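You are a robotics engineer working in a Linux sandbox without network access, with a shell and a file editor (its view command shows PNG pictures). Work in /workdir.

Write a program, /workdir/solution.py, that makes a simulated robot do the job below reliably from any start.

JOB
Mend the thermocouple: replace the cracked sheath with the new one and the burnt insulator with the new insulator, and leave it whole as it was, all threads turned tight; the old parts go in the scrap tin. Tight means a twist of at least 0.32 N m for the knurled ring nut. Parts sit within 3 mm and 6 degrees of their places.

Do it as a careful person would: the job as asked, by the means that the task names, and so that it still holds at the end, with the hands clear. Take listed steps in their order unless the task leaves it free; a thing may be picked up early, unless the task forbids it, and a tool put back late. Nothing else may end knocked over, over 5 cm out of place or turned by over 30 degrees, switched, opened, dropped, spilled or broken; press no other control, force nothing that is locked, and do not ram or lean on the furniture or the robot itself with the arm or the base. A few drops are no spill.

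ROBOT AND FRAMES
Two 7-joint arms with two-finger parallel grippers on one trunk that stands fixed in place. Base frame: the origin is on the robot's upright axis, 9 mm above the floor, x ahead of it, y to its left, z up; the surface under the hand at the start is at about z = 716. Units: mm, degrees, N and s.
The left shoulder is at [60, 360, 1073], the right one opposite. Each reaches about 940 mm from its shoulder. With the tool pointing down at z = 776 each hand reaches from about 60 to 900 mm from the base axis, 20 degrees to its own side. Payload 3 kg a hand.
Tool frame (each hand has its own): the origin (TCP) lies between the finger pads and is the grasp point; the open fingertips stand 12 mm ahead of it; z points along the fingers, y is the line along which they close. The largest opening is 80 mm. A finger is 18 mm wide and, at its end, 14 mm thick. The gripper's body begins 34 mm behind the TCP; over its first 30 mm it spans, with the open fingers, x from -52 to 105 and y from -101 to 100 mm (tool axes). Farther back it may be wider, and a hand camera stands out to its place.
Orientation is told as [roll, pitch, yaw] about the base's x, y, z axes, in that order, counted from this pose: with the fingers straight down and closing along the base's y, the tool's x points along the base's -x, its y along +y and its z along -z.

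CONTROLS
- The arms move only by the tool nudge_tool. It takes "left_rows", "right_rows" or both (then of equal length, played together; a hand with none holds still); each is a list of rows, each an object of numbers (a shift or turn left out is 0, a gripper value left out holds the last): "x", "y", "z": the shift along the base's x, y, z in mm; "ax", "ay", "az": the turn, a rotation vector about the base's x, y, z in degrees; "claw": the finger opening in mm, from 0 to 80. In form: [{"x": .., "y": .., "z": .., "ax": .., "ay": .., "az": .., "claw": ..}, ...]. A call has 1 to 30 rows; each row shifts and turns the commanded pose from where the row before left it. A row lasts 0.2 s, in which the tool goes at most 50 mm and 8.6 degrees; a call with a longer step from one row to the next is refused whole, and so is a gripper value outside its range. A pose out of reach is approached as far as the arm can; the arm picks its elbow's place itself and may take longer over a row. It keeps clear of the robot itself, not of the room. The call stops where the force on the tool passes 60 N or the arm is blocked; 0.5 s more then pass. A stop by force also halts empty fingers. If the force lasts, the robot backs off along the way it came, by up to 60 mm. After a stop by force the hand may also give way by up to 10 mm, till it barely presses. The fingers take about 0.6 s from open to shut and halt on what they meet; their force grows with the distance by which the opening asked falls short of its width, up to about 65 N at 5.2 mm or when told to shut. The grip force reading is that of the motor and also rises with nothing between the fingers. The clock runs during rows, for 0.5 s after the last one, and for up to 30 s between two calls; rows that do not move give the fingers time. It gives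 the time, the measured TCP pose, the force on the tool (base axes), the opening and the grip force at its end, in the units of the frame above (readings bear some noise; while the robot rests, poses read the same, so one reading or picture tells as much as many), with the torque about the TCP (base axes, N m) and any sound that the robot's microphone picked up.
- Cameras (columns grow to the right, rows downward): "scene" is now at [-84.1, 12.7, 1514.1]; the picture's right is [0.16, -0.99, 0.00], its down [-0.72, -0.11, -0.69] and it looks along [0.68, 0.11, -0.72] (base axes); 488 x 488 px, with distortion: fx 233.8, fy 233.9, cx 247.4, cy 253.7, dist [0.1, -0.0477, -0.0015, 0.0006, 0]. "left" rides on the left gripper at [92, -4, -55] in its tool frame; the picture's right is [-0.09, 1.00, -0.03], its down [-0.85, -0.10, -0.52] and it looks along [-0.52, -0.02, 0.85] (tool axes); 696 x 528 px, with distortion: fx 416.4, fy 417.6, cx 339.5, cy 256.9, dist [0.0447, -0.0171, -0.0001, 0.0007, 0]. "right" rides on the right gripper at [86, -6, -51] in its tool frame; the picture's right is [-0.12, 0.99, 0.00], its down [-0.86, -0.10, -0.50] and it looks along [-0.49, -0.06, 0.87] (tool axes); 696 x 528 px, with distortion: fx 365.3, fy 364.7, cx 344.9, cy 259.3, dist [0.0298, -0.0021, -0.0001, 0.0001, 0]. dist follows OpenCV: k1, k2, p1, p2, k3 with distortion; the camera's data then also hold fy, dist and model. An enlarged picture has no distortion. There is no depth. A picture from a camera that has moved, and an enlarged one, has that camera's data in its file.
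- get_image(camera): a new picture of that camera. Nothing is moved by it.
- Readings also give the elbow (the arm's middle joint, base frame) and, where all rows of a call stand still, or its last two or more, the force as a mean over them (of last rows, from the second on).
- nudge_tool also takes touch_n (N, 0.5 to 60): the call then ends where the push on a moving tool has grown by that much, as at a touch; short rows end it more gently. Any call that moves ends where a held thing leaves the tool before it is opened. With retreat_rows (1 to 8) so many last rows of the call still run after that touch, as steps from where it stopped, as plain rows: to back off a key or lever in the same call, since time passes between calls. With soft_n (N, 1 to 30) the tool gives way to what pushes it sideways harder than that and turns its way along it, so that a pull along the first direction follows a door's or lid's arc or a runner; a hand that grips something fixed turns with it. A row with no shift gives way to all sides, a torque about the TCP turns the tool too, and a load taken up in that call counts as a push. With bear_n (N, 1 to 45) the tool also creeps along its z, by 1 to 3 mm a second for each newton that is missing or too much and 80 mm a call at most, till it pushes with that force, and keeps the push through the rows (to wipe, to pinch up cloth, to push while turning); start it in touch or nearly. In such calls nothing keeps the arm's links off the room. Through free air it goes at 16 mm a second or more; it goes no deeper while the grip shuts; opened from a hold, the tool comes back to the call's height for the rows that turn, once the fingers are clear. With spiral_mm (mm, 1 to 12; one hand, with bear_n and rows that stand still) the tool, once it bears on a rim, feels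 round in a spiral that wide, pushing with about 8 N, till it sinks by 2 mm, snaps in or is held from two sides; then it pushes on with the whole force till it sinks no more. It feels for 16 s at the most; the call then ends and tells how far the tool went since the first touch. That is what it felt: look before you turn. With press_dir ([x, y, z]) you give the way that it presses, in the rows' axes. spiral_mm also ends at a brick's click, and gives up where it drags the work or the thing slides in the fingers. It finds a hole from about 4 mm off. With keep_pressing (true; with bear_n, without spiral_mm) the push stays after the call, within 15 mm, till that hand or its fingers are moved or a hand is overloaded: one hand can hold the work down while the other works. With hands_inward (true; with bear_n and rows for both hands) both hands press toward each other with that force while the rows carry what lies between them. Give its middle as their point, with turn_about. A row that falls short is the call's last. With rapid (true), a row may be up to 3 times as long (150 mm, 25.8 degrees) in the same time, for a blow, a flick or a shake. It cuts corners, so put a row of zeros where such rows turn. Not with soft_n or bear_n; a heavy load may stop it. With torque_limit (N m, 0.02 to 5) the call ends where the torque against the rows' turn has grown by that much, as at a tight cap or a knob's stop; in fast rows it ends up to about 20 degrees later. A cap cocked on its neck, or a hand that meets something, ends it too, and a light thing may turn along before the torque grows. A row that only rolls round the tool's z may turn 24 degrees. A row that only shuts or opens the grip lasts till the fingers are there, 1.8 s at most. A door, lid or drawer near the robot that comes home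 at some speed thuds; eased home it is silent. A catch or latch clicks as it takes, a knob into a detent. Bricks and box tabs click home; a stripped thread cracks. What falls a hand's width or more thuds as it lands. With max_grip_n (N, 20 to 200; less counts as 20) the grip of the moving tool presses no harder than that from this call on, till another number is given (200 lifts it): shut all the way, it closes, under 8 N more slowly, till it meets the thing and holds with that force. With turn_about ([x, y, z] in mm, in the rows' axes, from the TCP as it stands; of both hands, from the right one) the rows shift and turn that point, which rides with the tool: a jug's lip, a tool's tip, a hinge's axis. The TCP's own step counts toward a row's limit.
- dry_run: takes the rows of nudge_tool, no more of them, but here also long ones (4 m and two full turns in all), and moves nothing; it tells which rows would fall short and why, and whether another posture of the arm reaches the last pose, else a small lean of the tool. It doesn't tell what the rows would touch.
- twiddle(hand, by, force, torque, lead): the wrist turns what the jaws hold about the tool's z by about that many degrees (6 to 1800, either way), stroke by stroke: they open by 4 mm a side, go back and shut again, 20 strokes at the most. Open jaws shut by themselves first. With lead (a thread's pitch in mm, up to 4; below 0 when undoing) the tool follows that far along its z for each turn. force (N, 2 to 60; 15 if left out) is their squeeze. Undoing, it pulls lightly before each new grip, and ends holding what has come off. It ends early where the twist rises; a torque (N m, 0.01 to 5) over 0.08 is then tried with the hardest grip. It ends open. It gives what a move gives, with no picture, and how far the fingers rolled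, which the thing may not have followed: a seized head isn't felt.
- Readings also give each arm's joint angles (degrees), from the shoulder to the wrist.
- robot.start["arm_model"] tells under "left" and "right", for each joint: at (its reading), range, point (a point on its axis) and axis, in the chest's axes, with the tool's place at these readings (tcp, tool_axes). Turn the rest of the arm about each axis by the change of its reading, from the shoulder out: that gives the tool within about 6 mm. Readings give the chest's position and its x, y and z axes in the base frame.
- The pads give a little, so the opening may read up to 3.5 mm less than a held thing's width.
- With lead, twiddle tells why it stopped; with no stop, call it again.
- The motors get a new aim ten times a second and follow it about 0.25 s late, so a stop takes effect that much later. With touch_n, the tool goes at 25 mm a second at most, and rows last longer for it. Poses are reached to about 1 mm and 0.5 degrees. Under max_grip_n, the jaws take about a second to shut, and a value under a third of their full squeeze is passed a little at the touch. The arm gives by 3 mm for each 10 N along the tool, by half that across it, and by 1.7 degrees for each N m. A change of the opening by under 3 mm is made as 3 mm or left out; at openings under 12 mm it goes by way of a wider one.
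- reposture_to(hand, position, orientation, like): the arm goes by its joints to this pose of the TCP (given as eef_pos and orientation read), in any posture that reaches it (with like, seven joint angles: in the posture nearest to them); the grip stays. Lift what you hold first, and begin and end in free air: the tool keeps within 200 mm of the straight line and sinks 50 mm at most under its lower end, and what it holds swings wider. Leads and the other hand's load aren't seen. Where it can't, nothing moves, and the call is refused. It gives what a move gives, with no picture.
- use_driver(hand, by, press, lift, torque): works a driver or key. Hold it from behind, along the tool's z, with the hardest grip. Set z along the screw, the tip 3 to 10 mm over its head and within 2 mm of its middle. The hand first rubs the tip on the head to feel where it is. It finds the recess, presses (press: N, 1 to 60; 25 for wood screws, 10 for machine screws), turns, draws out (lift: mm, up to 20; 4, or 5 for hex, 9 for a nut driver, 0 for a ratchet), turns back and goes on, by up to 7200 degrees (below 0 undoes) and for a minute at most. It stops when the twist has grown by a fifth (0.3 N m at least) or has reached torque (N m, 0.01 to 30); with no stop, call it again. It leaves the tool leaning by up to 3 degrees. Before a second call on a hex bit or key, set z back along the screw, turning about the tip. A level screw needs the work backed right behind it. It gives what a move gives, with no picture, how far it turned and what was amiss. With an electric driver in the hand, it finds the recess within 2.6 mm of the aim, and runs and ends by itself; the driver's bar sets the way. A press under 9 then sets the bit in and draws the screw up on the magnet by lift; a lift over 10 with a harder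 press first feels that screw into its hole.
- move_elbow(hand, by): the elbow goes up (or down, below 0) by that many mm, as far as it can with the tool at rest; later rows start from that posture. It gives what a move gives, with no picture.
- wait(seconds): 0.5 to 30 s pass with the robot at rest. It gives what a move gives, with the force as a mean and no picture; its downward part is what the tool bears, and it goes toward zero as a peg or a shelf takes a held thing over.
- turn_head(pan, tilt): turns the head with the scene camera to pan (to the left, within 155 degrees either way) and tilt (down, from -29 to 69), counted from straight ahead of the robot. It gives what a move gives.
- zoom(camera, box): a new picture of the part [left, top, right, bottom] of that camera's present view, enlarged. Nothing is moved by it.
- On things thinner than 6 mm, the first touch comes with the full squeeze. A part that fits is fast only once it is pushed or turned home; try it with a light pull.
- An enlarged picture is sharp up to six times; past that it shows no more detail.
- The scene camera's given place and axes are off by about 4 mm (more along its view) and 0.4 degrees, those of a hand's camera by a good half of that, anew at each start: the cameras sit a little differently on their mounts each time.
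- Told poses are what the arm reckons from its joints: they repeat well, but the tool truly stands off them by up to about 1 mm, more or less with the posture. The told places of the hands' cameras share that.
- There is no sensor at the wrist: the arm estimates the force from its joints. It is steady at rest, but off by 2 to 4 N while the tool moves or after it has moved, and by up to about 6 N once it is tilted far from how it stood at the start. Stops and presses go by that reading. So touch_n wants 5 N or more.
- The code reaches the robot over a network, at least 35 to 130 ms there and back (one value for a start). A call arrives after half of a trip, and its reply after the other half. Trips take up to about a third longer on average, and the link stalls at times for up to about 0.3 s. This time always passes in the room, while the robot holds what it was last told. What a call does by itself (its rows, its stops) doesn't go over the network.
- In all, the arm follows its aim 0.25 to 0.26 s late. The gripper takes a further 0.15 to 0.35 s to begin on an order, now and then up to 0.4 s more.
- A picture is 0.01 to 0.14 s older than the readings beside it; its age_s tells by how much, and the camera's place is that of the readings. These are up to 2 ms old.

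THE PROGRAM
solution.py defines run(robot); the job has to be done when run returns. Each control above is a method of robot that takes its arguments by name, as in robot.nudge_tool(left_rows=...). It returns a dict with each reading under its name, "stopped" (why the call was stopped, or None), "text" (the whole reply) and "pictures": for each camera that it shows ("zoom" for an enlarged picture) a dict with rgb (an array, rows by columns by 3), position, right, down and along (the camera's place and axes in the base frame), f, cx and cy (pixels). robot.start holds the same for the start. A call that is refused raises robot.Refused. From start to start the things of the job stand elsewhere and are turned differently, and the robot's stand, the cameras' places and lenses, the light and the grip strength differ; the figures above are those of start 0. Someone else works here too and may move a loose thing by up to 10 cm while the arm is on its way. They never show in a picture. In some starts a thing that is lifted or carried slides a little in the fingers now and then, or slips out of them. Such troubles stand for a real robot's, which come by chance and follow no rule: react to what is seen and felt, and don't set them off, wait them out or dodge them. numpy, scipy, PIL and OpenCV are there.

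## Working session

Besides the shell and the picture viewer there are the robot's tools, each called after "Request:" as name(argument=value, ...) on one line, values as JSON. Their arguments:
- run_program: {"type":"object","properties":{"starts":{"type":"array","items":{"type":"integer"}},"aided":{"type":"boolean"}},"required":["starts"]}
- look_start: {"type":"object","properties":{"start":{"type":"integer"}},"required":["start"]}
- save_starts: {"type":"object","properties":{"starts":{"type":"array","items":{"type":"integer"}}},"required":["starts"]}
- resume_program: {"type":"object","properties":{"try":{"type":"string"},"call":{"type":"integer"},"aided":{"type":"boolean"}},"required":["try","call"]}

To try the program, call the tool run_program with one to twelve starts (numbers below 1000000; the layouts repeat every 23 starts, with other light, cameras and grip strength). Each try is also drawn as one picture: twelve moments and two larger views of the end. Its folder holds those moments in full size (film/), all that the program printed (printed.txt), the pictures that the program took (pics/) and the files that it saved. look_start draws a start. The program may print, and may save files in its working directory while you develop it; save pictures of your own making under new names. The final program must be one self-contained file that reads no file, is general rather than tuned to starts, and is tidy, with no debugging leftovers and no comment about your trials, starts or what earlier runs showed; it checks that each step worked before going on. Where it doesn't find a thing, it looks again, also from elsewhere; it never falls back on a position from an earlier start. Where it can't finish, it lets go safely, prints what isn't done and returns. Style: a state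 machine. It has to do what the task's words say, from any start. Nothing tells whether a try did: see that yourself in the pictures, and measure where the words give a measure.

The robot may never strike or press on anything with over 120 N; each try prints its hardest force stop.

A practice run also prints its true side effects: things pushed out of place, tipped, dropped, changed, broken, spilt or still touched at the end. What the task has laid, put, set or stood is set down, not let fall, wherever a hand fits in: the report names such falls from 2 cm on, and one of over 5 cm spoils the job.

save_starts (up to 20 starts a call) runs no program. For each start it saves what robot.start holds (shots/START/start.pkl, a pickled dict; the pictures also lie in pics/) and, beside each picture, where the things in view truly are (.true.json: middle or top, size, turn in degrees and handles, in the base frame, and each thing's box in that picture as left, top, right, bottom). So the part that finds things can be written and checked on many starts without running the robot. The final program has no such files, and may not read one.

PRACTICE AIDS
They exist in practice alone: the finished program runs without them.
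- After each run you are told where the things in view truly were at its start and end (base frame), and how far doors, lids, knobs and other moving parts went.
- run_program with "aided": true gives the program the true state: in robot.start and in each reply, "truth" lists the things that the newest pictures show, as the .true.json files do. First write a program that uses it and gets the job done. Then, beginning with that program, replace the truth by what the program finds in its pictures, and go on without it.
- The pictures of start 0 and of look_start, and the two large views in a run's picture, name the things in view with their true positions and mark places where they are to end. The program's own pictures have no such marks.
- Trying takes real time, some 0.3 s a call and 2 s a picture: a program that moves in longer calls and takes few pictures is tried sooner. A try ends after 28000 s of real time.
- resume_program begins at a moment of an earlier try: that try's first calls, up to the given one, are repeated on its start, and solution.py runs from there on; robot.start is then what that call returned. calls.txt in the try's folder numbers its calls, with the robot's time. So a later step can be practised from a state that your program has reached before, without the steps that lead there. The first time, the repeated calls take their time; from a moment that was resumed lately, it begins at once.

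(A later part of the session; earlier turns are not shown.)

```bash
cd /workdir; cat build.py; ls dev; ls -d tries/* 2>/dev/null | tail -5; ls | head -100
```

```text
import sys,glob
s=''.join(open(f).read() for f in sorted(glob.glob('src/*.py')))
for d in sys.argv[1:]: s+=open(f'dev/{d}.py').read()
open('solution.py','w').write(s.rstrip('\n')+'\n')
cling.py
collect.py
crank.py
drop.py
hang.py
keep.py
log.py
probe.py
rec.py
shove.py
base.py
build.py
dev
e.py
e1.py
e2.py
ed.py
final.md5
g.py
k2.py
kin.py
lg
lib0.py
lib1.py
mkloop.py
mkp2.py
mkprobe.py
mont.py
off.py
par
pics
pics.py
prof.py
py
replay.py
runs
sb
shots
show.py
solution.py
solution_026.py
src
src_021
src_024
src_026
start0
t1.py
t2.py
t_15.py
t_19.py
t_19b.py
t_95.py
t_brown.py
t_engage.py
t_f.py
t_hang.py
t_hang2.py
t_hang3.py
t_hang4.py
t_lean.py
t_load.py
t_mc.py
t_part.py
t_seat.py
t_seat2.py
t_slide.py
t_slide2.py
t_slips.py
t_survey.py
t_thread.py
t_tin.py
t_under.py
t_v.py
tab.py
tile.py
v
```

```bash
cd /workdir && cat src/7_planner.py
```

```text
# ----------------------------------------------------------------------------- planning

HEADINGS = np.arange(0.0, 360, 15)
JAW_ROOM = 14.0  # how much wider than a part the jaws open
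HEADROOM = 122.0  # no loose thing is taller, wherever it may have got to
LIFT = 105.0  # how far a hand must be able to rise from any grip
ROCK = 8.0  # a part that is let go on its rim, tilted by this much, rocks flat by itself


@dataclass(frozen=True)
class Grip:
    """A way to hold a part. To get it out of a corner, the jaws may shove it as they shut."""
    lean: float  # the hand's lean when the part is upright
    depth: float  # of the gripped point, under the part's top
    offset: tuple = (0.0, 0.0, 0.0)  # from that point to the pads, in tool axes
    cost: float = 0.0
    skew: float = 0.0  # how far the jaws turn a lying part
    sweep: float = 0.0  # how far they shift it

    @property
    def shoves(self):
        return bool(self.skew or self.sweep)

    def opening(self, body):
        """How wide the jaws are as they come down round a part."""
        return min(grip_width(body, self) + JAW_ROOM + 2 * abs(self.sweep), 80.0)


@dataclass(frozen=True, eq=False)
class Stance:
    """A pose of a hand with the arm's posture for it, and the body that it is meant for."""
    cost: float
    pad: np.ndarray = None
    tool: np.ndarray = None
    q: np.ndarray = None
    body: Body = None


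@dataclass(frozen=True, eq=False)
class Leg:
    """One move of a part by one hand."""
    cost: float
    hand: Hand = None
    grip: Grip = None
    take: Stance = None
    put: Stance = None
    is_last: bool = True


NUT_GRIP = Grip(50, 5.5)  # slanted so that the sheath passes between the palm and the camera
HOLDS = {  # depth, offset and cost of the other grips
    NUT: [(6, (0, 0, 0), 1.0), (13, (0, 0, 0), 1.5)],
    SHEATH: [(13, (0, 0, 0), 0.0), (15, (0, 0, -4), 0.5), (32, (0, 0, -3), 1.0),
             (50, (0, 0, -3), 1.5), (66, (0, 0, -3), 2.5)],
    INSULATOR: [(6, (0, 0, 0), 0.0), (10, (0, 0, -5), 0.8), (10, (0, 0, -6.5), 1.5),
                (5, (4.5, 0, 0), 1.6), (5, (-4.5, 0, 0), 1.6)]}
LEANS = (-15, 15, 22, 30, 42, 52, 60, 72, 82, 92, 105, 120, 135, 150, 180, -50, -70, -90, -110)


@functools.cache
def grips_for(shape, best_lean=0.0):
    """The ways to hold a part, the plainest first."""
    straight = 6 if shape is SHEATH else 0  # a sheath may cling to pads that lie flat along it
    grips = [Grip(lean, depth, offset, cost + abs(lean - best_lean) / 50)
             for lean in (straight, *LEANS) for depth, offset, cost in HOLDS[shape]]
    for lean in (0, 13, -13, 20, -20, 28, -28):
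        if shape is SHEATH:
            grips += [Grip(92 + lean, depth, (0, 0, -2), 9 + (skew / 12) ** 2, skew)
                      for depth in (12, 70) for skew in (-45, -30, -15, 15, 30, 45)]
        elif shape is INSULATOR:
            grips += [Grip(lean, 10, (0, 0, -1), 9.0, 0, sweep) for sweep in (-27, 27)]
            grips += [Grip(90 + lean, 11.7, (0, 0, -2.5 - abs(lean) / 10), 6 + abs(sweep) / 6,
                           skew, sweep)
                      for skew in range(-80, 91, 10) for sweep in (-21, 0, 21) if skew or sweep]
    grips = [grip for grip in grips if fits_in_hand(shape, grip)]
    return [NUT_GRIP] * (shape is NUT) + sorted(grips, key=lambda grip: grip.cost)


def fits_in_hand(shape, grip):
    """Whether a part, even a large one, is clear of the palm in that grip."""
    skin = 1.1 * (shape.skin() - shape.height * UP) + grip.depth * UP
    skin = skin @ attitude(0, grip.lean) - grip.offset
    return not any(((skin > np.subtract(low, 3)) & (skin < np.add(high, 3))).all(axis=1).any()
                   for low, high in HAND_BOXES)


def grip_width(body, grip=NUT_GRIP):
    """How wide a part is between the jaws, at the most."""
    width = 2 * GRIPPED_RADIUS[body.shapes[0]] * body.size[0]
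    return min(np.hypot(width, body.height), 60) if grip.skew else width


def grip_poses(body, grip):
    """The poses of a hand that holds a body in a grip, each with the body as it counts then."""
    ends, headings = [body], HEADINGS
    if 5 < body.tilt < 175:
        headings = bearing(body.axes[:, 2]) + np.array([0.0, 180.0])
    if body.shapes[0] is INSULATOR and body.tilt > 45:
        ends.append(body.changed(np.pad(180 * UP, 3)))
    if grip.shoves and (grip.lean > 45) != (45 < body.tilt < 135):
        return
    for end in ends:
        axis = end.axes[:, 2]
        leans = wrap(grip.lean - np.degrees(np.arctan2(level(headings) @ axis, axis[2])))
        for tool in attitude(headings, leans)[(leans > -36) & (leans < 95)]:
            pad = end.foot + (end.height - grip.depth) * axis + tool @ grip.offset
            skewed = turn(grip.skew * UP) @ tool if grip.skew else tool
            pose = pad + grip.sweep * skewed[:, 1], skewed
            yield *pose, end.carried((pad, tool), pose)


def cheapest(options):
    return min(options, key=lambda option: option.cost)


class Planner:
    """Chooses hands, grips and viewpoints for one part, with the bench as it is now."""

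    def __init__(self, bench, hands, part=None):
        self.bench, self.hands, self.part = bench, hands, part
        self.relief = Relief(bench, part)
        self._stances = {}

    def arm_cost(self, hand, pads, tools, q, lift):
        """How awkward postures are, also once the hand has risen, and how low the wrist is."""
        risen, reached = hand.chain.solve(pads + lift * UP, tools, q)
        clear = (self.relief.depths(hand.chain.wrist_skin(q), 11) < 0).all(axis=1)
        strain = np.maximum(hand.chain.strain(q), hand.chain.strain(risen))
        return np.where(reached & clear, strain, np.inf)

    def best(self, hand, pads, tools, costs, lift):
        """The index, cost and posture of the best of some poses, counting the arm's part."""
        best = 0, np.inf, None
        for some in np.split(np.argsort(costs), range(48, len(costs), 48)):
            some = some[costs[some] < best[1] - 0.3]
            if not len(some):
                break
            q, strain = hand.chain.postures(pads[some], tools[some])
            total = costs[some] + np.abs(q - hand.posture()).max(axis=1) / 300 \
                + np.maximum(strain, self.arm_cost(hand, pads[some], tools[some], q, lift))
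            if total.min() < best[1]:
                best = some[total.argmin()], total.min(), q[total.argmin()]
        return best

    def stance(self, hand, bodies, grip):
        """The best way for a hand to hold any one of some bodies in a grip."""
        key = hand, bodies, grip
        if key not in self._stances:
            self._stances[key] = Stance(np.inf)
            poses = [pose for body in bodies for pose in grip_poses(body, grip)
                     if hand.chain.may_reach(*pose[:2])]
            if poses:
                pads, tools, ends = map(np.array, zip(*poses))
                body = bodies[0]
                sunk = pick(self.relief.ground, cells(body.middle)) - body.skin()[:, 2].min()
                skin = hand_points(grip_width(body), grip.opening(body))
                skin = placed(skin, pads + np.clip(sunk, 0, 4) * UP, tools)
                k, cost, q = self.best(hand, pads, tools, self.relief.crowding(skin), LIFT)
                self._stances[key] = Stance(cost, pads[k], tools[k], q, ends[k])
        return self._stances[key]

    def leg(self, source, goals, grips, hands):
        """The best single move from a body to any one of the goals."""
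        best = Leg(np.inf)
        for grip, hand in itertools.product(grips, hands):
            cost = grip.cost + (0.6 if hand.is_parked else 0.0)
            if cost + 1.0 < best.cost:
                take = self.stance(hand, (source,), grip)
                if cost + take.cost < best.cost:
                    put = self.stance(hand, tuple(goals), grip)
                    best = cheapest([best, Leg(cost + take.cost + put.cost, hand, grip, take, put)])
        return best

    def next_leg(self, goals, last_grips=None, last_hands=None):
        """The move that brings the part to a goal, or to a place where it is gripped anew."""
        grips, stopovers = grips_for(self.part.shape), list(self.stopovers())
        plain = [grip for grip in grips if not grip.shoves]

        @functools.cache
        def first_leg(source, most_tilt):
            best = self.leg(source, goals, last_grips or plain, last_hands or self.hands)
            may_shove = source is self.part.body and self.part.where is not Where.MOUNTED
            for tried, (stop, poses) in enumerate(stopovers):
                if best.cost > 10 + tried / 2 and stop.tilt < most_tilt:
                    leg = self.leg(source, poses, grips if may_shove else plain, self.hands)
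                    if leg.cost + 4 < best.cost:
                        cost = leg.cost + 4 + first_leg(stop, stop.tilt - 45).cost
                        best = cheapest([best, replace(leg, cost=cost, is_last=False)])
            return best

        leg = first_leg(self.part.body, self.part.body.tilt + 45)
        if not np.isfinite(leg.cost):
            raise Setback(f"no hand has a way to move the {self.part.name}")
        return leg

    def stopovers(self):
        """Ways for the part to rest on free spots, each with the poses to let go of it in."""
        spots, side = self.bench.free_spots(self.part, 6), ON_ITS_SIDE[self.part.shape]
        for body in spots:
            yield body, (body,)
        for body in spots[:3]:
            yield body, tuple(resting(body, heading, ROCK, body.foot) for heading in HEADINGS)
        for body, heading in itertools.product(spots, range(0, 360, 60)):
            tilts = (side, side + ROCK) if self.part.shape is NUT else (side,)
            poses = tuple(resting(body, heading, tilt, body.foot) for tilt in tilts)
            yield poses[0], poses
        for body in spots[:2] * (self.part.shape is not INSULATOR):
            body = resting(body, 0, 180, body.foot)
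            yield body, (body,)

    def viewpoint(self, hand, point, distance, like=None, unlike=()):
        """A stance to look at a point from, in an attitude like one or unlike some others."""
        tools = attitude(HEADINGS[:, None], np.array([-15, 5, 30, 50])).reshape(-1, 3, 3)
        costs = np.zeros(len(tools))
        if len(unlike):
            apart = [np.linalg.norm(tools - other, axis=1).mean(axis=1) for other in unlike]
            costs = 8 - 4 * np.min(apart, axis=0)
        elif like is not None:
            tools = np.vstack([tools, [like]])
            costs = np.sqrt(np.linalg.norm(turn_between(tools, like), axis=1) / 10)
        farther = np.repeat([0, 35, 90], len(tools))
        tools, costs = np.vstack([tools] * 3), np.tile(costs, 3) + farther / 50
        pads = hand.camera.standpoint(point, tools, distance + farther)
        costs += 5 * self.relief.crowding(placed(hand.skin(), pads, tools))
        costs += 6 * self.relief.screens(point, pads + tools @ hand.camera.place)
        k, cost, q = self.best(hand, pads, tools, costs, 30)
        return Stance(cost, pads[k], tools[k], q)

    def route(self, hand, pad, tool, q):
        """Poses that lead a hand, evenly in its joints and over all things, to above a pose."""
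        q = hand.chain.solve(pad[None], tool[None], q[None])[0][0]
        count = int(np.abs(q - hand.posture()).max()) + 2
        postures = np.linspace(hand.posture(), q, count)
        pads, tools, _, _ = hand.chain.forward(postures)
        pads += np.linspace(hand.aim[0] - pads[0], pad - pads[-1], count)
        tools[0], tools[-1] = hand.aim[1], tool
        skin = np.hstack([placed(hand.skin(), pads, tools), hand.chain.wrist_skin(postures)])
        cruise = (pads[:, 2] + self.relief.depths(skin, 24).max(axis=1)).max()
        if np.linalg.norm((pads[-1] - pads[0])[:2]) > 70:
            hanging = (pads[:, 2] - skin[..., 2].min(axis=1)).max()
            cruise = max(cruise, self.bench.floor + HEADROOM + hanging)
        pads[:, 2] = np.maximum(pads[:, 2], cruise)
        shifts = np.linalg.norm(np.diff(pads, axis=0), axis=1)
        turns = np.linalg.norm(turn_between(tools[:-1], tools[1:]), axis=1)
        rows = np.cumsum(np.maximum(shifts / 32, turns / 6.5))
        kept = [0, 0, *np.flatnonzero(np.diff(np.floor(rows))) + 1, -1, -1]
        return list(zip(pads[kept], tools[kept]))

    def stroke(self, nut):
        """The best arc for turning the nut: a leg from its clockwise end, and its length."""
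        width, starts, arcs = grip_width(nut), np.arange(0.0, 360, 5), []
        pads = np.tile(nut.foot + (nut.height - NUT_GRIP.depth) * UP, (len(starts), 1))
        tools = attitude(starts, NUT_GRIP.lean)
        crowding = self.relief.crowding(placed(hand_points(width + JAW_ROOM), pads, tools))
        for hand in self.hands:
            first, worst = hand.chain.postures(pads, tools)
            q = first
            for steps in range(21):
                turned = np.roll(tools, -steps, axis=0)
                q, reached = hand.chain.solve(pads, turned, q)
                cost = 2 * self.arm_cost(hand, pads, turned, q, LIFT) + np.roll(crowding, -steps)
                worst = np.maximum(worst, np.where(reached & (q[:, 5] > 17), cost, np.inf))
                k = worst.argmin()
                if steps >= 7:
                    ends = (Stance(0, pads[k], tool[k], posture[k], nut)
                            for tool, posture in ((tools, first), (turned, q)))
                    arcs.append(Leg(worst[k] + 20 / steps, hand, NUT_GRIP, *ends))
        return cheapest(arcs)
```

```bash
cd /workdir && sed -n 140,330p src/4_shapes.py; cat src/1_geometry.py
```

```text
        ring = level(np.arange(0.0, 360, 15))
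        hole = [filled(r * ring + h * UP) for r, h in self.shapes[0].bore] or [0]
        solid = np.any([filled(shape.skin()) for shape in self.shapes], axis=0)
        return (solid & ~np.all(hole, axis=0)).astype(np.uint8)

    def skin(self):
        return self.world(np.vstack([shape.skin() for shape in self.shapes]))

    def edges(self, view):
        """The edges that a view shows, as points and directions in the body's own axes."""
        eye = self.local(view.place())
        points, directions = map(np.vstack, zip(*(shape.edges(eye) for shape in self.shapes)))
        seen = ~np.any([shape.hides(points, eye) for shape in self.shapes], axis=0)
        return points[seen], directions[seen]

    def outline(self, view, edges=None):
        """The edges' pixels, and the directions across them."""
        points, directions = edges or self.edges(view)
        pixels = view.project(self.world(points))
        along = unit(view.project(self.world(points + 0.1 * directions)) - pixels)
        return pixels, along[:, ::-1] * [1, -1]

    def changed(self, change):
        """The body shifted (3 numbers), turned about its middle (3) and grown (3)."""
        spin = turn(change[3:6])
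        foot = self.middle + change[:3] + spin @ (self.foot - self.middle)
        return Body(self.shapes, foot, spin @ self.axes, self.size * (1 + change[6:9]))

    def shifted(self, shift):
        return replace(self, foot=self.foot + shift)

    def carried(self, start, end):
        """Where the body is after a hand has carried it from one pose to another."""
        spin = end[1] @ start[1].T
        return replace(self, foot=end[0] + spin @ (self.foot - start[0]), axes=spin @ self.axes)


def standing(shapes, foot, scale, heading=0.0):
    return Body(tuple(shapes), np.array(foot, float), turn(heading * UP), scale * np.ones(3))


# The things at their nominal sizes; the true scale is measured on the thermocouple.
SEAT = 55.7  # the top of the threaded boss, where the sheath and the lowest insulator stand
NUT_HOME = 46.3  # the foot of the tight nut
NUT = Turned([(17, 0), (20.4, 0), (21.6, 1), (21.6, 17.6), (20, 19.8), (13.5, 19.8)],
             bore=[(12.7, 15), (12.7, 19)])
SHEATH = Turned([(9.5, 0), (15.7, 0), (15.7, 5), (11.9, 5), (11.9, 87), (11, 88.2), (0, 88.2)])
INSULATOR = Turned([(4.2, 0), (6.7, 0), (7.55, 0.9), (7.55, 21.8), (6.7, 22.7), (4.2, 22.7)],
                   bore=[(3.2, 0.9), (3.2, 21.8)])
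SHEATH_TIP = Turned([(11.9, 78), *SHEATH.profile[-3:]])
WIRE = Turned([(2.85, SEAT), (2.85, 128.5), (1, 133), (0, 133)])
HEAD = Turned([(30.2, 5), (30.2, 33.9), (20.7, 42.4), (16.5, 42.4), (16.5, SEAT), (0, SEAT)])
CLAMPS = Turned([(47, 0), (47, 29), (0, 29)])  # the room that the head's clamps and gland take
PLATE = Block(85, 132, 5)
BOARD = Block(123, 189, 13.5)
PEGS = (*(Turned([(7.5, 13.5), (6.5, 30), (0, 30)], (31, y)) for y in (-43, 43)),
        *(Turned([(3, 13.5), (3, 23.5), (0, 23.5)], (-34, y)) for y in (-70, -23, 23, 70)))
TIN = Block(123, 175, 33, wall=3.5)
TIN_FLOOR = 4.0
ON_ITS_SIDE = {NUT: 90, SHEATH: 92.5, INSULATOR: 90}  # a sheath lies on flange and tip
GRIPPED_RADIUS = {NUT: 21.6, SHEATH: 11.9, INSULATOR: 7.55}


def raised(shape, by):
    return Turned(shape.profile + [0, by], bore=shape.bore + [0, by])


WHOLE = (HEAD, raised(NUT, NUT_HOME), raised(SHEATH, SEAT))


# ----------------------------------------------------------------------------- fitting

def freedom(shifts=(), turns=(), growths=()):
    """The changes that a fit may make, each as large as it is expected to be."""
    return np.array([np.pad(np.asarray(change, float), (3 * kind, 6 - 3 * kind))
                     for kind, changes in enumerate((shifts, turns, growths))
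                     for change in changes])


def agreement(grain, across):
    """How well the picture's edges run the way that an outline does, from 0 to 1."""
    (a, b), (x, y) = np.moveaxis(grain, -1, 0), across.T
    clarity = np.sqrt(a * a + b * b) + 1e-6
    parallel = np.maximum(a * (x * x - y * y) + b * (2 * x * y), 0) / clarity
    return clarity * np.square(np.square(parallel))


def matches(body, views, shifts, blur):
    """How much of its outline the views show if the body is shifted so, from 0 to 1."""
    found, looked_for, whole = np.zeros(len(shifts)), 0.0, 1.0
    for view in views:
        pixels, across = body.outline(view)
        every = max(len(pixels) // 120, 1)
        pixels, across = pixels[::every], across[::every].astype(np.float32)
        moves = view.project(body.middle + shifts) - view.project(body.middle)
        moves, back = np.unique(np.round(moves) @ [1, 1j], return_inverse=True)
        pixels = pixels + np.column_stack([moves.real, moves.imag])[:, None]
        grain = pick(view.grain(blur_step(blur * view.pixels_per_mm(body.middle))), pixels)
        found = found + agreement(grain, across).sum(axis=1)[back]
        looked_for = looked_for + view.sees(pixels).sum(axis=1)[back]
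        whole = max(whole, len(across))
    return found / np.maximum(looked_for, 0.4 * whole)


def match(body, views):
    return float(matches(body, views, np.zeros((1, 3)), 0.35)[0])


def search(body, views, reaches, step):
    """Shifts the body, within so much along each given direction, to where it matches best."""
    reaches = np.array(reaches, float)
    counts = np.round(np.linalg.norm(reaches, axis=1) / step).astype(int)
    grid = np.stack(np.meshgrid(*[np.arange(-n, n + 1) / max(n, 1) for n in counts]), axis=-1)
    shifts = grid.reshape(-1, len(reaches)) @ reaches
    scores = matches(body, views, shifts, 0.5 * step)
    return body.shifted(shifts[scores.argmax()]), float(scores.max())


def nearest_edges(view, pixels, across, reach):
    """How far across the outline the picture's edges lie, and how clear they are."""
    sigma = blur_step(max(reach / 4, 0.8))
    steps = np.linspace(-reach - 1, reach + 1, 25)
    tone = sample(view.blurred(sigma), pixels[:, None] + steps[:, None] * across[:, None])
    slope = np.linalg.norm(np.gradient(tone, steps, axis=1), axis=2) * sigma
    before, here, after = slope[:, :-2], slope[:, 1:-1], slope[:, 2:]
    clarity = np.where((here >= before) & (here > after), here ** 2 / (here ** 2 + 0.04 ** 2), 0)
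    best = (clarity * here ** 0.25 * np.exp(-0.5 * (steps[1:-1] / reach) ** 2)).argmax(axis=1)
    before, here, after, clarity = (a[np.arange(len(best)), best]
                                    for a in (before, here, after, clarity))
    peak = 0.5 * (before - after) / np.minimum(before - 2 * here + after, -1e-9)
    return steps[best + 1] + np.clip(peak, -1, 1) * (steps[1] - steps[0]), clarity


def fit(body, views, changes, reach=2.0):
    """Draws the body's outline onto the edges in the views, by the changes allowed."""
    amounts, nudges = np.zeros(len(changes)), 0.01 * np.eye(len(changes))
    for width in np.geomspace(reach, 0.5, 6 if views else 0):
        now, slopes, misses, weights = body.changed(amounts @ changes), [], [], []
        nudged = [body.changed((amounts + nudge) @ changes) for nudge in nudges]
        for view in views:
            edges, span = now.edges(view), max(width * view.pixels_per_mm(now.middle), 1.5)
            pixels, across = now.outline(view, edges)
            miss, clarity = nearest_edges(view, pixels, across, span)
            moves = np.array([view.project(other.world(edges[0])) for other in nudged]) - pixels
            slopes.append((moves * across).sum(axis=2).T / 0.01 / span)
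            misses.append(miss / span)
            weights.append(clarity * view.sees(pixels))
        slopes, misses, weights = np.vstack(slopes), np.hstack(misses), np.hstack(weights)
        step = np.zeros(len(amounts))
        for _ in range(4):
            trust = 4 * weights / (1 + (3 * (misses - slopes @ step)) ** 2)
            step = np.linalg.solve(slopes.T * trust @ slopes + np.eye(len(amounts)),
                                   slopes.T * trust @ misses - amounts)
        amounts = amounts + step
    return body.changed(amounts @ changes)


def align(body, view, reach):
    """Fits a body across the line of sight only: one view tells little about its distance."""
    sight = unit(body.middle - view.place())
    sideways = unit(np.cross(view.axes()[:, 1], sight))
    across = np.array([sideways, np.cross(sight, sideways)])
    return fit(search(body, [view], reach * across, 0.6)[0], [view], freedom(2 * across), 1)


def slid_between(body, normal, view):
    """Where a body is that may have slid and tipped between two pads with that normal."""
    across, ways = unit(np.cross(normal, body.middle - view.place())), []
    for tilt, away in itertools.product(range(-15, 16, 5), range(-4, 17, 4)):
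        way = body.changed(np.pad(tilt * normal, 3)).shifted(away * np.cross(across, normal))
        way, score = search(way, [view], [14 * across, 1.8 * normal], 0.9)
        ways.append((way, score - abs(tilt) / 100))
    return max(ways, key=lambda found: found[1])[0]


def hanging_over(seat, room, view):
    """Where a body is that may have stuck askew, up to so far over its seat."""
    sideways, ways = unit(np.cross(UP, seat.foot - view.place())), []
    for rise, *tilt in itertools.product(np.arange(8, room, 8), *[range(-10, 11, 5)] * 2):
        way = replace(seat, foot=seat.foot + rise * UP, axes=turn(at_height(tilt, 0)))
        ways.append(search(way, [view], [4.5 * UP, 4.5 * sideways], 1.1))
    best = max(ways, key=lambda found: found[1])[0]
    return fit(best, [view], freedom([*2 * FLAT, 2 * UP], 3 * FLAT))
"""Mends a thermocouple: new sheath, new insulator, old parts into the scrap tin.

The job is a state machine (class Job, at the end). Before it come its tools: the arms'
kinematics and motion, the cameras, an outline fitter for turned parts, a survey of the
bench, and a planner that chooses hand and grip for each move of a part.

Lengths are in mm, angles in degrees, places in the base frame. A hand's pose is the middle
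of its pads, a heading and a lean: the fingers lean from straight down toward the heading,
and the hand's camera is on the side that the heading points to.
"""
import collections
import contextlib
import copy
import functools
import itertools
from dataclasses import dataclass, replace
from enum import Enum, auto

import cv2
import numpy as np
from scipy.spatial.transform import Rotation

UP = np.array([0.0, 0.0, 1.0])
FLAT = np.eye(3)[:2]
SIDES = ("left", "right")


class Setback(Exception):
    """A step did not work out; the job takes stock and tries again."""


# ----------------------------------------------------------------------------- geometry

def unit(v):
    return v / np.maximum(np.linalg.norm(v, axis=-1, keepdims=True), 1e-9)


def wrap(angle):
    return (angle + 180.0) % 360.0 - 180.0


def bearing(v):
    return float(np.degrees(np.arctan2(v[1], v[0])))


def level(heading):
    """The level unit vector(s) at a heading."""
    a = np.radians(heading)
    return np.stack([np.cos(a), np.sin(a), np.zeros_like(a)], axis=-1)


def at_height(point, z):
    return np.array([point[0], point[1], z], float)


def turn(rotation_vector):
    return Rotation.from_rotvec(rotation_vector, degrees=True).as_matrix()


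def turn_between(start, end):
    return Rotation.from_matrix(end @ np.swapaxes(start, -1, -2)).as_rotvec(degrees=True)


def attitude(heading, lean):
    """The tool's axes (as columns) at a heading and a lean; the jaws always close level."""
    heading, lean = np.broadcast_arrays(np.asarray(heading, float), np.radians(lean))
    ahead, sin, cos = level(heading), np.sin(lean)[..., None], np.cos(lean)[..., None]
    x, z = cos * ahead + sin * UP, sin * ahead - cos * UP
    return np.stack([x, np.cross(z, x), z], axis=-1)


def box_surface(low, high, step):
    """Points that cover the faces of a box."""
    ticks = [np.linspace(a, b, int(np.ceil((b - a) / step)) + 1) for a, b in zip(low, high)]
    grid = np.stack(np.meshgrid(*ticks), axis=-1).reshape(-1, 3)
    return grid[(np.isclose(grid, low) | np.isclose(grid, high)).any(axis=1)]
```

```bash
cd /workdir && cat src/2_arm.py
```

```text
# ----------------------------------------------------------------------------- arms

PAD_AHEAD = 3.5  # from the TCP to the middle of the pads
TOOL_DOWN = np.diag([-1.0, 1.0, -1.0])
AT_ORIGIN = np.zeros(3), np.eye(3)

# The hand as boxes in tool axes, from the middle of the pads. A finger's y counts from its pad.
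FINGER_BOXES = [((-9, 0, -9), (9, 14, 7.5)), ((-10, 8, -18), (10, 20, -9)),
                ((-11, 11, -38), (11, 26, -18))]
HAND_BOXES = [((-18, -101, -104), (18, 101, -38.5)), ((-52, -20, -86), (-29, 20, -49.5)),
              ((-31, -88, -140), (31, 88, -115))]
WRIST_RADIUS, WRIST_SPAN = 44.0, (-170, -115)
CAMERA_OUTLINE = [(32, -94), (80, -72), (77, -65.5), (97, -52.5), (112, -72.5), (92, -85.5)]


@functools.lru_cache(maxsize=8)
def hand_points(*gaps):
    """Points on the hand's skin, in tool axes, with the fingers at each of the gaps."""
    finger = np.vstack([box_surface(*box, 5) + [0, gap / 2, 0]
                        for box in FINGER_BOXES for gap in gaps])
    body = [box_surface(*box, step) for box, step in zip(HAND_BOXES, (8.5, 7, 10))]
    wrist = box_surface((-1, -1, 0), (1, 1, 1), 0.2)
    across = wrist[:, :2] / np.maximum(np.linalg.norm(wrist[:, :2], axis=1, keepdims=True), 1)
    along = np.interp(wrist[:, 2], (0, 1), WRIST_SPAN)
    body.append(np.column_stack([WRIST_RADIUS * across, along]))
    rim = np.vstack([np.linspace(a, b, 6) for a, b in zip(CAMERA_OUTLINE, CAMERA_OUTLINE[1:])])
    camera = [np.insert(rim, 1, y, axis=1) for y in np.linspace(-13, 13, 5)]
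    return np.vstack([finger, finger * [1, -1, 1], *body, *camera]).astype(np.float32)


class Chain:
    """An arm's kinematics, for many postures (rows of joint angles) at once."""

    def __init__(self, start, side):
        model, chest = start["arm_model"][side], np.array(start["chest position"])
        self.rest = np.array(model["at"])
        self.low, self.high = np.array(model["range"]).T
        self.points = np.array(model["point"]) + chest
        self.axes = unit(np.array(model["axis"]))
        self.tool = np.array(model["tool_axes"]).T
        self.pad = np.array(model["tcp"]) + chest + PAD_AHEAD * self.tool[:, 2]
        self.shoulder = self.points[0]
        self.inward = -1.0 if side == "left" else 1.0

    def forward(self, q):
        """The pads' place, the tool's axes, and each joint's point and axis."""
        rot, shift = np.tile(np.eye(3), (len(q), 1, 1)), np.zeros((len(q), 3))
        points, axes = [], []
        for point, axis, angle in zip(self.points, self.axes, np.radians(q - self.rest).T):
            points.append(rot @ point + shift)
            axes.append(rot @ axis)
            k, angle = np.cross(np.eye(3), axis), angle[:, None, None]
            rot = rot @ (np.eye(3) + np.sin(angle) * k + (1 - np.cos(angle)) * (k @ k))
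            shift = points[-1] - rot @ point
        return rot @ self.pad + shift, rot @ self.tool, np.stack(points, 1), np.stack(axes, 1)

    def solve(self, pad, tool, q, steps=5):
        """The postures near q that reach the poses, and which of them really do."""
        for step in range(steps + 1):
            at, axes_now, points, axes = self.forward(q)
            error = np.hstack([(pad - at) / 300, np.radians(turn_between(axes_now, tool))])
            reached = np.linalg.norm(error, axis=1) < 3e-3
            if step == steps or reached.all():
                return q, reached
            jt = np.concatenate([np.cross(axes, at[:, None] - points) / 300, axes], axis=2)
            normal = np.swapaxes(jt, 1, 2) @ jt + 1e-3 * np.eye(6)
            change = np.degrees(jt @ np.linalg.solve(normal, error[..., None]))[..., 0]
            change *= 25 / np.maximum(np.abs(change).max(axis=1, keepdims=True), 25)
            q = np.clip(q + change, self.low + 3, self.high - 3)

    def strain(self, q):
        """How awkward postures are: near a joint's end, stretched, or with a straight wrist."""
        room = np.minimum(q - self.low, self.high - q)
        return ((np.maximum(25 - room, 0) / 12) ** 2).sum(axis=1) + (q[:, 2] / 60) ** 2 \
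            + (np.maximum(55 - q[:, 3], 0) / 14) ** 2 + np.maximum(15 - q[:, 5], 0) / 15

    def postures(self, pad, tool):
        """The easiest elbow-up posture for each pose, and its strain (inf: out of reach)."""
        wrists = list(itertools.product((0, 90, -90), (-160, -70, 20, 100)))
        seeds = np.tile([[0.0, 50, 0, 90, a, 35, b] for a, b in wrists], (len(pad), 1))
        pad, tool = np.repeat(pad, len(wrists), axis=0), np.repeat(tool, len(wrists), axis=0)
        out = pad - self.shoulder
        seeds[:, 0] = np.degrees(np.arctan2(out[:, 1], out[:, 0])) * self.axes[0, 2]
        q, reached = self.solve(pad, tool, seeds, steps=14)
        strain = np.where(reached, self.strain(q), np.inf).reshape(-1, len(wrists))
        best = strain.argmin(axis=1)
        return q[np.arange(len(best)) * len(wrists) + best], strain.min(axis=1)

    def may_reach(self, pad, tool):
        """A quick test that no pose within reach fails."""
        return np.linalg.norm(pad - 210 * tool[:, 2] - self.shoulder) < 810

    def wrist_skin(self, q):
        """Points on the undersides of four balls that hold the forearm and the wrist."""
        pad, tool, points, axes = self.forward(q)
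        elbow, wrist, bulge = points[:, 3], points[:, 4], 70 * self.inward * axes[:, 5]
        forearm = 0.75 * wrist + 0.25 * elbow
        balls = np.stack([pad - 210 * tool[..., 2], wrist, wrist + bulge, forearm + bulge], axis=1)
        ring = level(np.arange(0.0, 360, 30))
        bowl = 60 * unit(np.vstack([ring, ring - UP, ring - 2.5 * UP, -UP]))
        return (balls[:, :, None] + bowl).reshape(len(q), -1, 3)


class Hand:
    """Moves one hand, and keeps track of the pose that it was last told."""

    def __init__(self, robot, side):
        self.robot, self.side = robot, side
        self.reply = robot.start
        self.chain = Chain(robot.start, side)
        self.camera = Camera(self, robot.start["pictures"][side])
        self.aim = self.pose()
        self.aim_is_sure = True
        self.load = self.load_pose = self.grip = None
        self.is_parked = False

    def read(self, name):
        return np.array(self.reply[f"{self.side}_{name}"], float)

    def pose(self):
        """The measured place of the pads, and the tool's axes."""
        tool = Rotation.from_euler("xyz", self.read("orientation"), degrees=True).as_matrix()
        tool = tool @ TOOL_DOWN
        return self.read("eef_pos") + PAD_AHEAD * tool[:, 2], tool

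    def gap(self):
        return float(self.read("finger_gap"))

    def posture(self):
        return self.read("joint angles")

    def holds(self, part, body):
        """Notes that the hand has this part, and where the part is now."""
        self.load, self.load_pose = part, self.pose()
        part.where, part.body, part.hang = Where.HELD, body, 0.0

    def grips(self, body):
        """Whether the jaws stand as they do on that body."""
        return grip_width(body) - 4.0 < self.gap() < grip_width(body, self.grip) + 1.5

    def load_at(self, pose):
        return self.load.body.carried(self.load_pose, pose)

    def skin(self, *gaps):
        """Points on the hand and on what it holds, in tool axes."""
        points = hand_points(self.gap(), *gaps)
        if self.load:
            points = np.vstack([points, self.load_at(AT_ORIGIN).skin()[::5]])
        return points.astype(np.float32)

    def rows_through(self, poses, step=45.0):
        """Rows from the aim through the poses, in tenths as the robot takes them."""
        rows = []
        for pad, tool in poses:
            count = int(np.ceil(max(np.linalg.norm(pad - self.aim[0]) / step,
                                    np.linalg.norm(turn_between(self.aim[1], tool)) / 8, 1)))
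            for left in range(count, 0, -1):
                at, axes = self.aim
                spin = np.round(turn_between(axes, tool) / left, 1)
                swung = PAD_AHEAD * (turn(spin) @ axes - axes)[:, 2]
                shift = np.round((pad - at) / left - swung, 1)
                self.aim = at + shift + swung, turn(spin) @ axes
                rows.append(dict(zip(("x", "y", "z", "ax", "ay", "az"),
                                     map(float, (*shift, *spin)))))
        return rows

    def play(self, rows, **options):
        """Plays rows. Returns why they were stopped, or None."""
        for first in range(0, len(rows), 30):
            self.reply = self.robot.nudge_tool(**{f"{self.side}_rows": rows[first:first + 30]},
                                               **options)
            if self.reply["stopped"]:
                self.aim, self.aim_is_sure = self.pose(), False
                break
        return self.reply["stopped"]

    def travel(self, poses, gap=None, step=45.0):
        """Goes through free air and comes to rest."""
        rows = self.rows_through(poses, step) + [{}]
        if gap is not None:
            rows[0]["claw"] = float(gap)
        stopped = self.play(rows)
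        if stopped:
            raise Setback(f"the {self.side} hand was {stopped}")
        (at, axes), (pad, tool) = self.pose(), self.aim
        miss = np.linalg.norm(at - pad) if poses else 0.0
        if not self.aim_is_sure or miss > 1.5 or np.linalg.norm(turn_between(axes, tool)) > 1:
            self.aim, self.aim_is_sure = (at, axes), True
        if miss > 12:
            raise Setback(f"the {self.side} hand fell {miss:.0f} mm short")

    def home_in(self, pad):
        """Goes to a place nearby, and makes up for what the reading then lacks."""
        self.shift(pad - self.pose()[0])
        if np.linalg.norm(pad - self.pose()[0]) > 0.4:
            self.shift(pad - self.pose()[0])

    def feel(self, pad, force, step=5.0):
        """Goes to a place unless it meets something first. True if it got there."""
        start, tool = self.aim
        stopped = self.play(self.rows_through([(pad, tool)], step), touch_n=force)
        way = unit(pad - start)
        short = (pad - self.pose()[0]) @ way
        if stopped:
            self.aim = pad - short * way, tool
        elif short > 1.8:
            self.shift((0.5 - short) * way)
        return not stopped and short <= 1.8

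    def feel_round(self):
        """Presses down lightly and circles until a hole is found. Returns how far it sank."""
        before = self.pose()[0][2]
        self.play([{}] * 3, bear_n=8, spiral_mm=4.5, press_dir=[0, 0, -1])
        self.aim_is_sure = False
        self.travel([])
        return before - self.pose()[0][2]

    def shift(self, by, step=45.0):
        self.travel([(self.aim[0] + by, self.aim[1])], step=step)

    def set_gap(self, gap):
        self.play([{"claw": float(gap)}])
        return self.gap()

    def raise_elbow(self):
        """The elbow sags as the arm moves to and fro, which would straighten the wrist."""
        if abs(self.posture()[2]) > 22:
            self.reply = self.robot.move_elbow(hand=self.side, by=120)
```

```bash
cd /workdir && ls runs/042_start2 && cat runs/042_start2/printed.txt | head -20; cat dev/drop.py dev/hang.py dev/log.py
```

```text
calls.txt
film
film.png
log.txt
pics
printed.txt
rec.pkl
sights.pkl
solution.py
GIVE_UP 9

_lift = Worker.lift; _n = [0, None]
def _l(self, hand):
    if _n[1] is None:
        rng = np.random.default_rng(int(abs(self.bench.head.foot).sum() * 1000)); _n[1] = {int(k): rng.uniform(35, 110) for k in rng.choice(9, 3, replace=False)}
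        print('DROPS', _n[1])
    rise = _n[1].get(_n[0]); _n[0] += 1
    if rise is None: return _lift(self, hand)
    hand.feel(hand.aim[0] + rise * UP, 45)
    hand.play([{'claw': hand.gap() + 5}, {}]); hand.shift(20 * UP)
    raise Setback('TEST dropped %s from %.0f' % (hand.load.name, rise))
Worker.lift = _l

_done = set()
def _askew(self, hand, rise, tilt):
    part = hand.load; _done.add(part.name); body = hand.load_at(hand.pose()); seat = self.bench.seated(part)
    hand.feel(hand.aim[0] + (seat.foot[2] + rise - body.foot[2]) * UP, 30)
    pad, tool = hand.aim; pivot = seat.foot + (rise + (15 if part.shape is SHEATH else 17)) * UP; spin = turn(tilt * tool[:, 1])
    hand.play(hand.rows_through([(pivot + spin @ (pad - pivot), spin @ tool)], 2), touch_n=8)
    hand.set_gap(grip_width(body) + 14); hand.load = None; hand.travel([]); hand.shift(20 * UP); part.where = Where.LOST
    raise Setback('TEST left askew ' + part.name)
_lift = Worker.lift
def _l(self, hand):
    if hand.load.name in ('ring nut', 'cracked sheath') and hand.load.name not in _done: _askew(self, hand, *((45, 14) if hand.load.shape is NUT else (25, 7)))
    return _lift(self, hand)
Worker.lift = _l
_rel = Worker.release
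def _r(self, hand):
    if hand.load.name == 'new sheath' and hand.load.name not in _done and np.linalg.norm((hand.aim[0] - self.bench.head.foot)[:2]) < 12: _askew(self, hand, 16, 7)
    return _rel(self, hand)
Worker.release = _r

import sys, os
np.set_printoptions(precision=1, suppress=True, linewidth=250)
def _fmt(x):
    if isinstance(x, Body): return 'B(%s tilt %.1f@%.0f)' % (x.foot, x.tilt, bearing(x.axes[:, 2]))
    if isinstance(x, Part): return '<%s %s>' % (x.name, x.where.name)
    if isinstance(x, Hand): return x.side
    if isinstance(x, Stance): return 'S(%.1f)' % x.cost if x.q is None else 'S(%.1f %s %s q%s)' % (x.cost, x.pad.round(), _fmt(x.tool), x.q.round())
    if isinstance(x, Leg): return 'Leg(%.1f %s %s %s -> %s %s)' % (x.cost, _fmt(x.hand), x.grip and (x.grip.lean, x.grip.depth, x.grip.offset), _fmt(x.take), _fmt(x.put), x.is_last)
    if isinstance(x, View): return 'view'
    if isinstance(x, np.ndarray) and x.shape == (3, 3):
        h = bearing(x[:, 1]) + 90; return 'h%.0f/l%.1f' % (wrap(h), np.degrees(np.arctan2(x[:, 2] @ level(h), -x[2, 2])))
    if isinstance(x, (tuple, list)): return '(%d items)' % len(x) if len(x) > 3 else '(' + ', '.join(map(_fmt, x)) + ')'
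    if isinstance(x, (float, np.floating)): return '%.2f' % x
    return str(x)[:90]
_M = []
def _instrument(robot, log):
    g = globals(); m0 = g['match']
    def m(b, v):
        r = m0(b, v); _M.append(r); return r
    g['match'] = m; c0 = g['colouring']
    def c(*a):
        r = c0(*a); _M.append(10 + r); return r
    g['colouring'] = c
    def wrapm(cls, name, extra=None):
        f = getattr(cls, name)
        def w(self, *a, **k):
            t = time.process_time(); n0 = len(_M); r = 'RAISED'
            try:
                r = f(self, *a, **k); return r
            finally:
                try: e = extra(self, *a) if extra else ''
                except Exception as ex: e = repr(ex)
                log('  #%d %s(%s) -> %s %s m%s %.1fs' % (robot.n, name, ', '.join(_fmt(x) for x in a if not isinstance(x, (Leg, Stance))), _fmt(r), e, ['%.2f' % x for x in _M[n0:][-4:]], time.process_time() - t))
        setattr(cls, name, w)
    def rel(self, hand, *a):
        b = hand.load_at(AT_ORIGIN); return 'in tool: top %s axis lean %.1f y %.1f' % (b.foot + b.height * b.axes[:, 2], np.degrees(np.arctan2(b.axes[0, 2], -b.axes[2, 2])), np.degrees(b.axes[1, 2]))
    def st(h): return 'gap %.1f F%s T%s err%s q%s' % (h.gap(), h.read('wrist_force'), h.read('ft_torque').round(2).tolist(), h.pose()[0] - h.aim[0], h.posture().round())
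    for n in ('next_leg', 'stroke'): wrapm(Planner, n)
    for n in ('sight_tip', 'sight_seat'): wrapm(Worker, n)
    wrapm(Hand, 'feel_round', lambda s: st(s) + ' ' + robot.spiral)
    wrapm(Worker, 'sight_loose', lambda s, h, p, *a: _fmt(p.body)); wrapm(Worker, 'sight_load', rel)
    wrapm(Worker, 'take', lambda s, p, l: st(l.hand) + ' wrist %.0f' % -Relief(s.bench).depths(l.hand.chain.wrist_skin(l.hand.posture()[None]))[..., 1].max()); wrapm(Worker, 'thread_on', lambda s, h, *a: st(h))
    wrapm(Worker, 'set_down', lambda s, h, t: 'goal %s dz %.1f' % (_fmt(t.body), h.aim[0][2] - 20 - t.pad[2]))
    for n in ('stroke', 'comes_off'): wrapm(Thread, n, lambda s, *a: '%s %s' % (s.foot, st(s.hand)))
_run = run
def run(robot):
    out = sys.stdout; sys.stdout = f = open('log.txt', 'w', buffering=1); robot = Rec(robot)
    _keep(robot, open('sights.pkl', 'wb')); _instrument(robot, print)
    for s in State:
        if hasattr(Job, s.name.lower()):
            def w(self, _f=getattr(Job, s.name.lower()), _s=s):
                print('== %s #%d t=%.0f cpu=%.0f' % (_s.name, robot.n, robot.t, time.process_time()))
                return _f(self)
            setattr(Job, s.name.lower(), w)
    job = Job(robot)
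    try: job.run()
    except Exception: traceback.print_exc(file=f)
    print('END', job.state.name, {k.name: v for k, v in job.setbacks.items()}, 'cpu %.0f' % time.process_time())
    print(job.state.name, sum(job.setbacks.values()), file=out)
```

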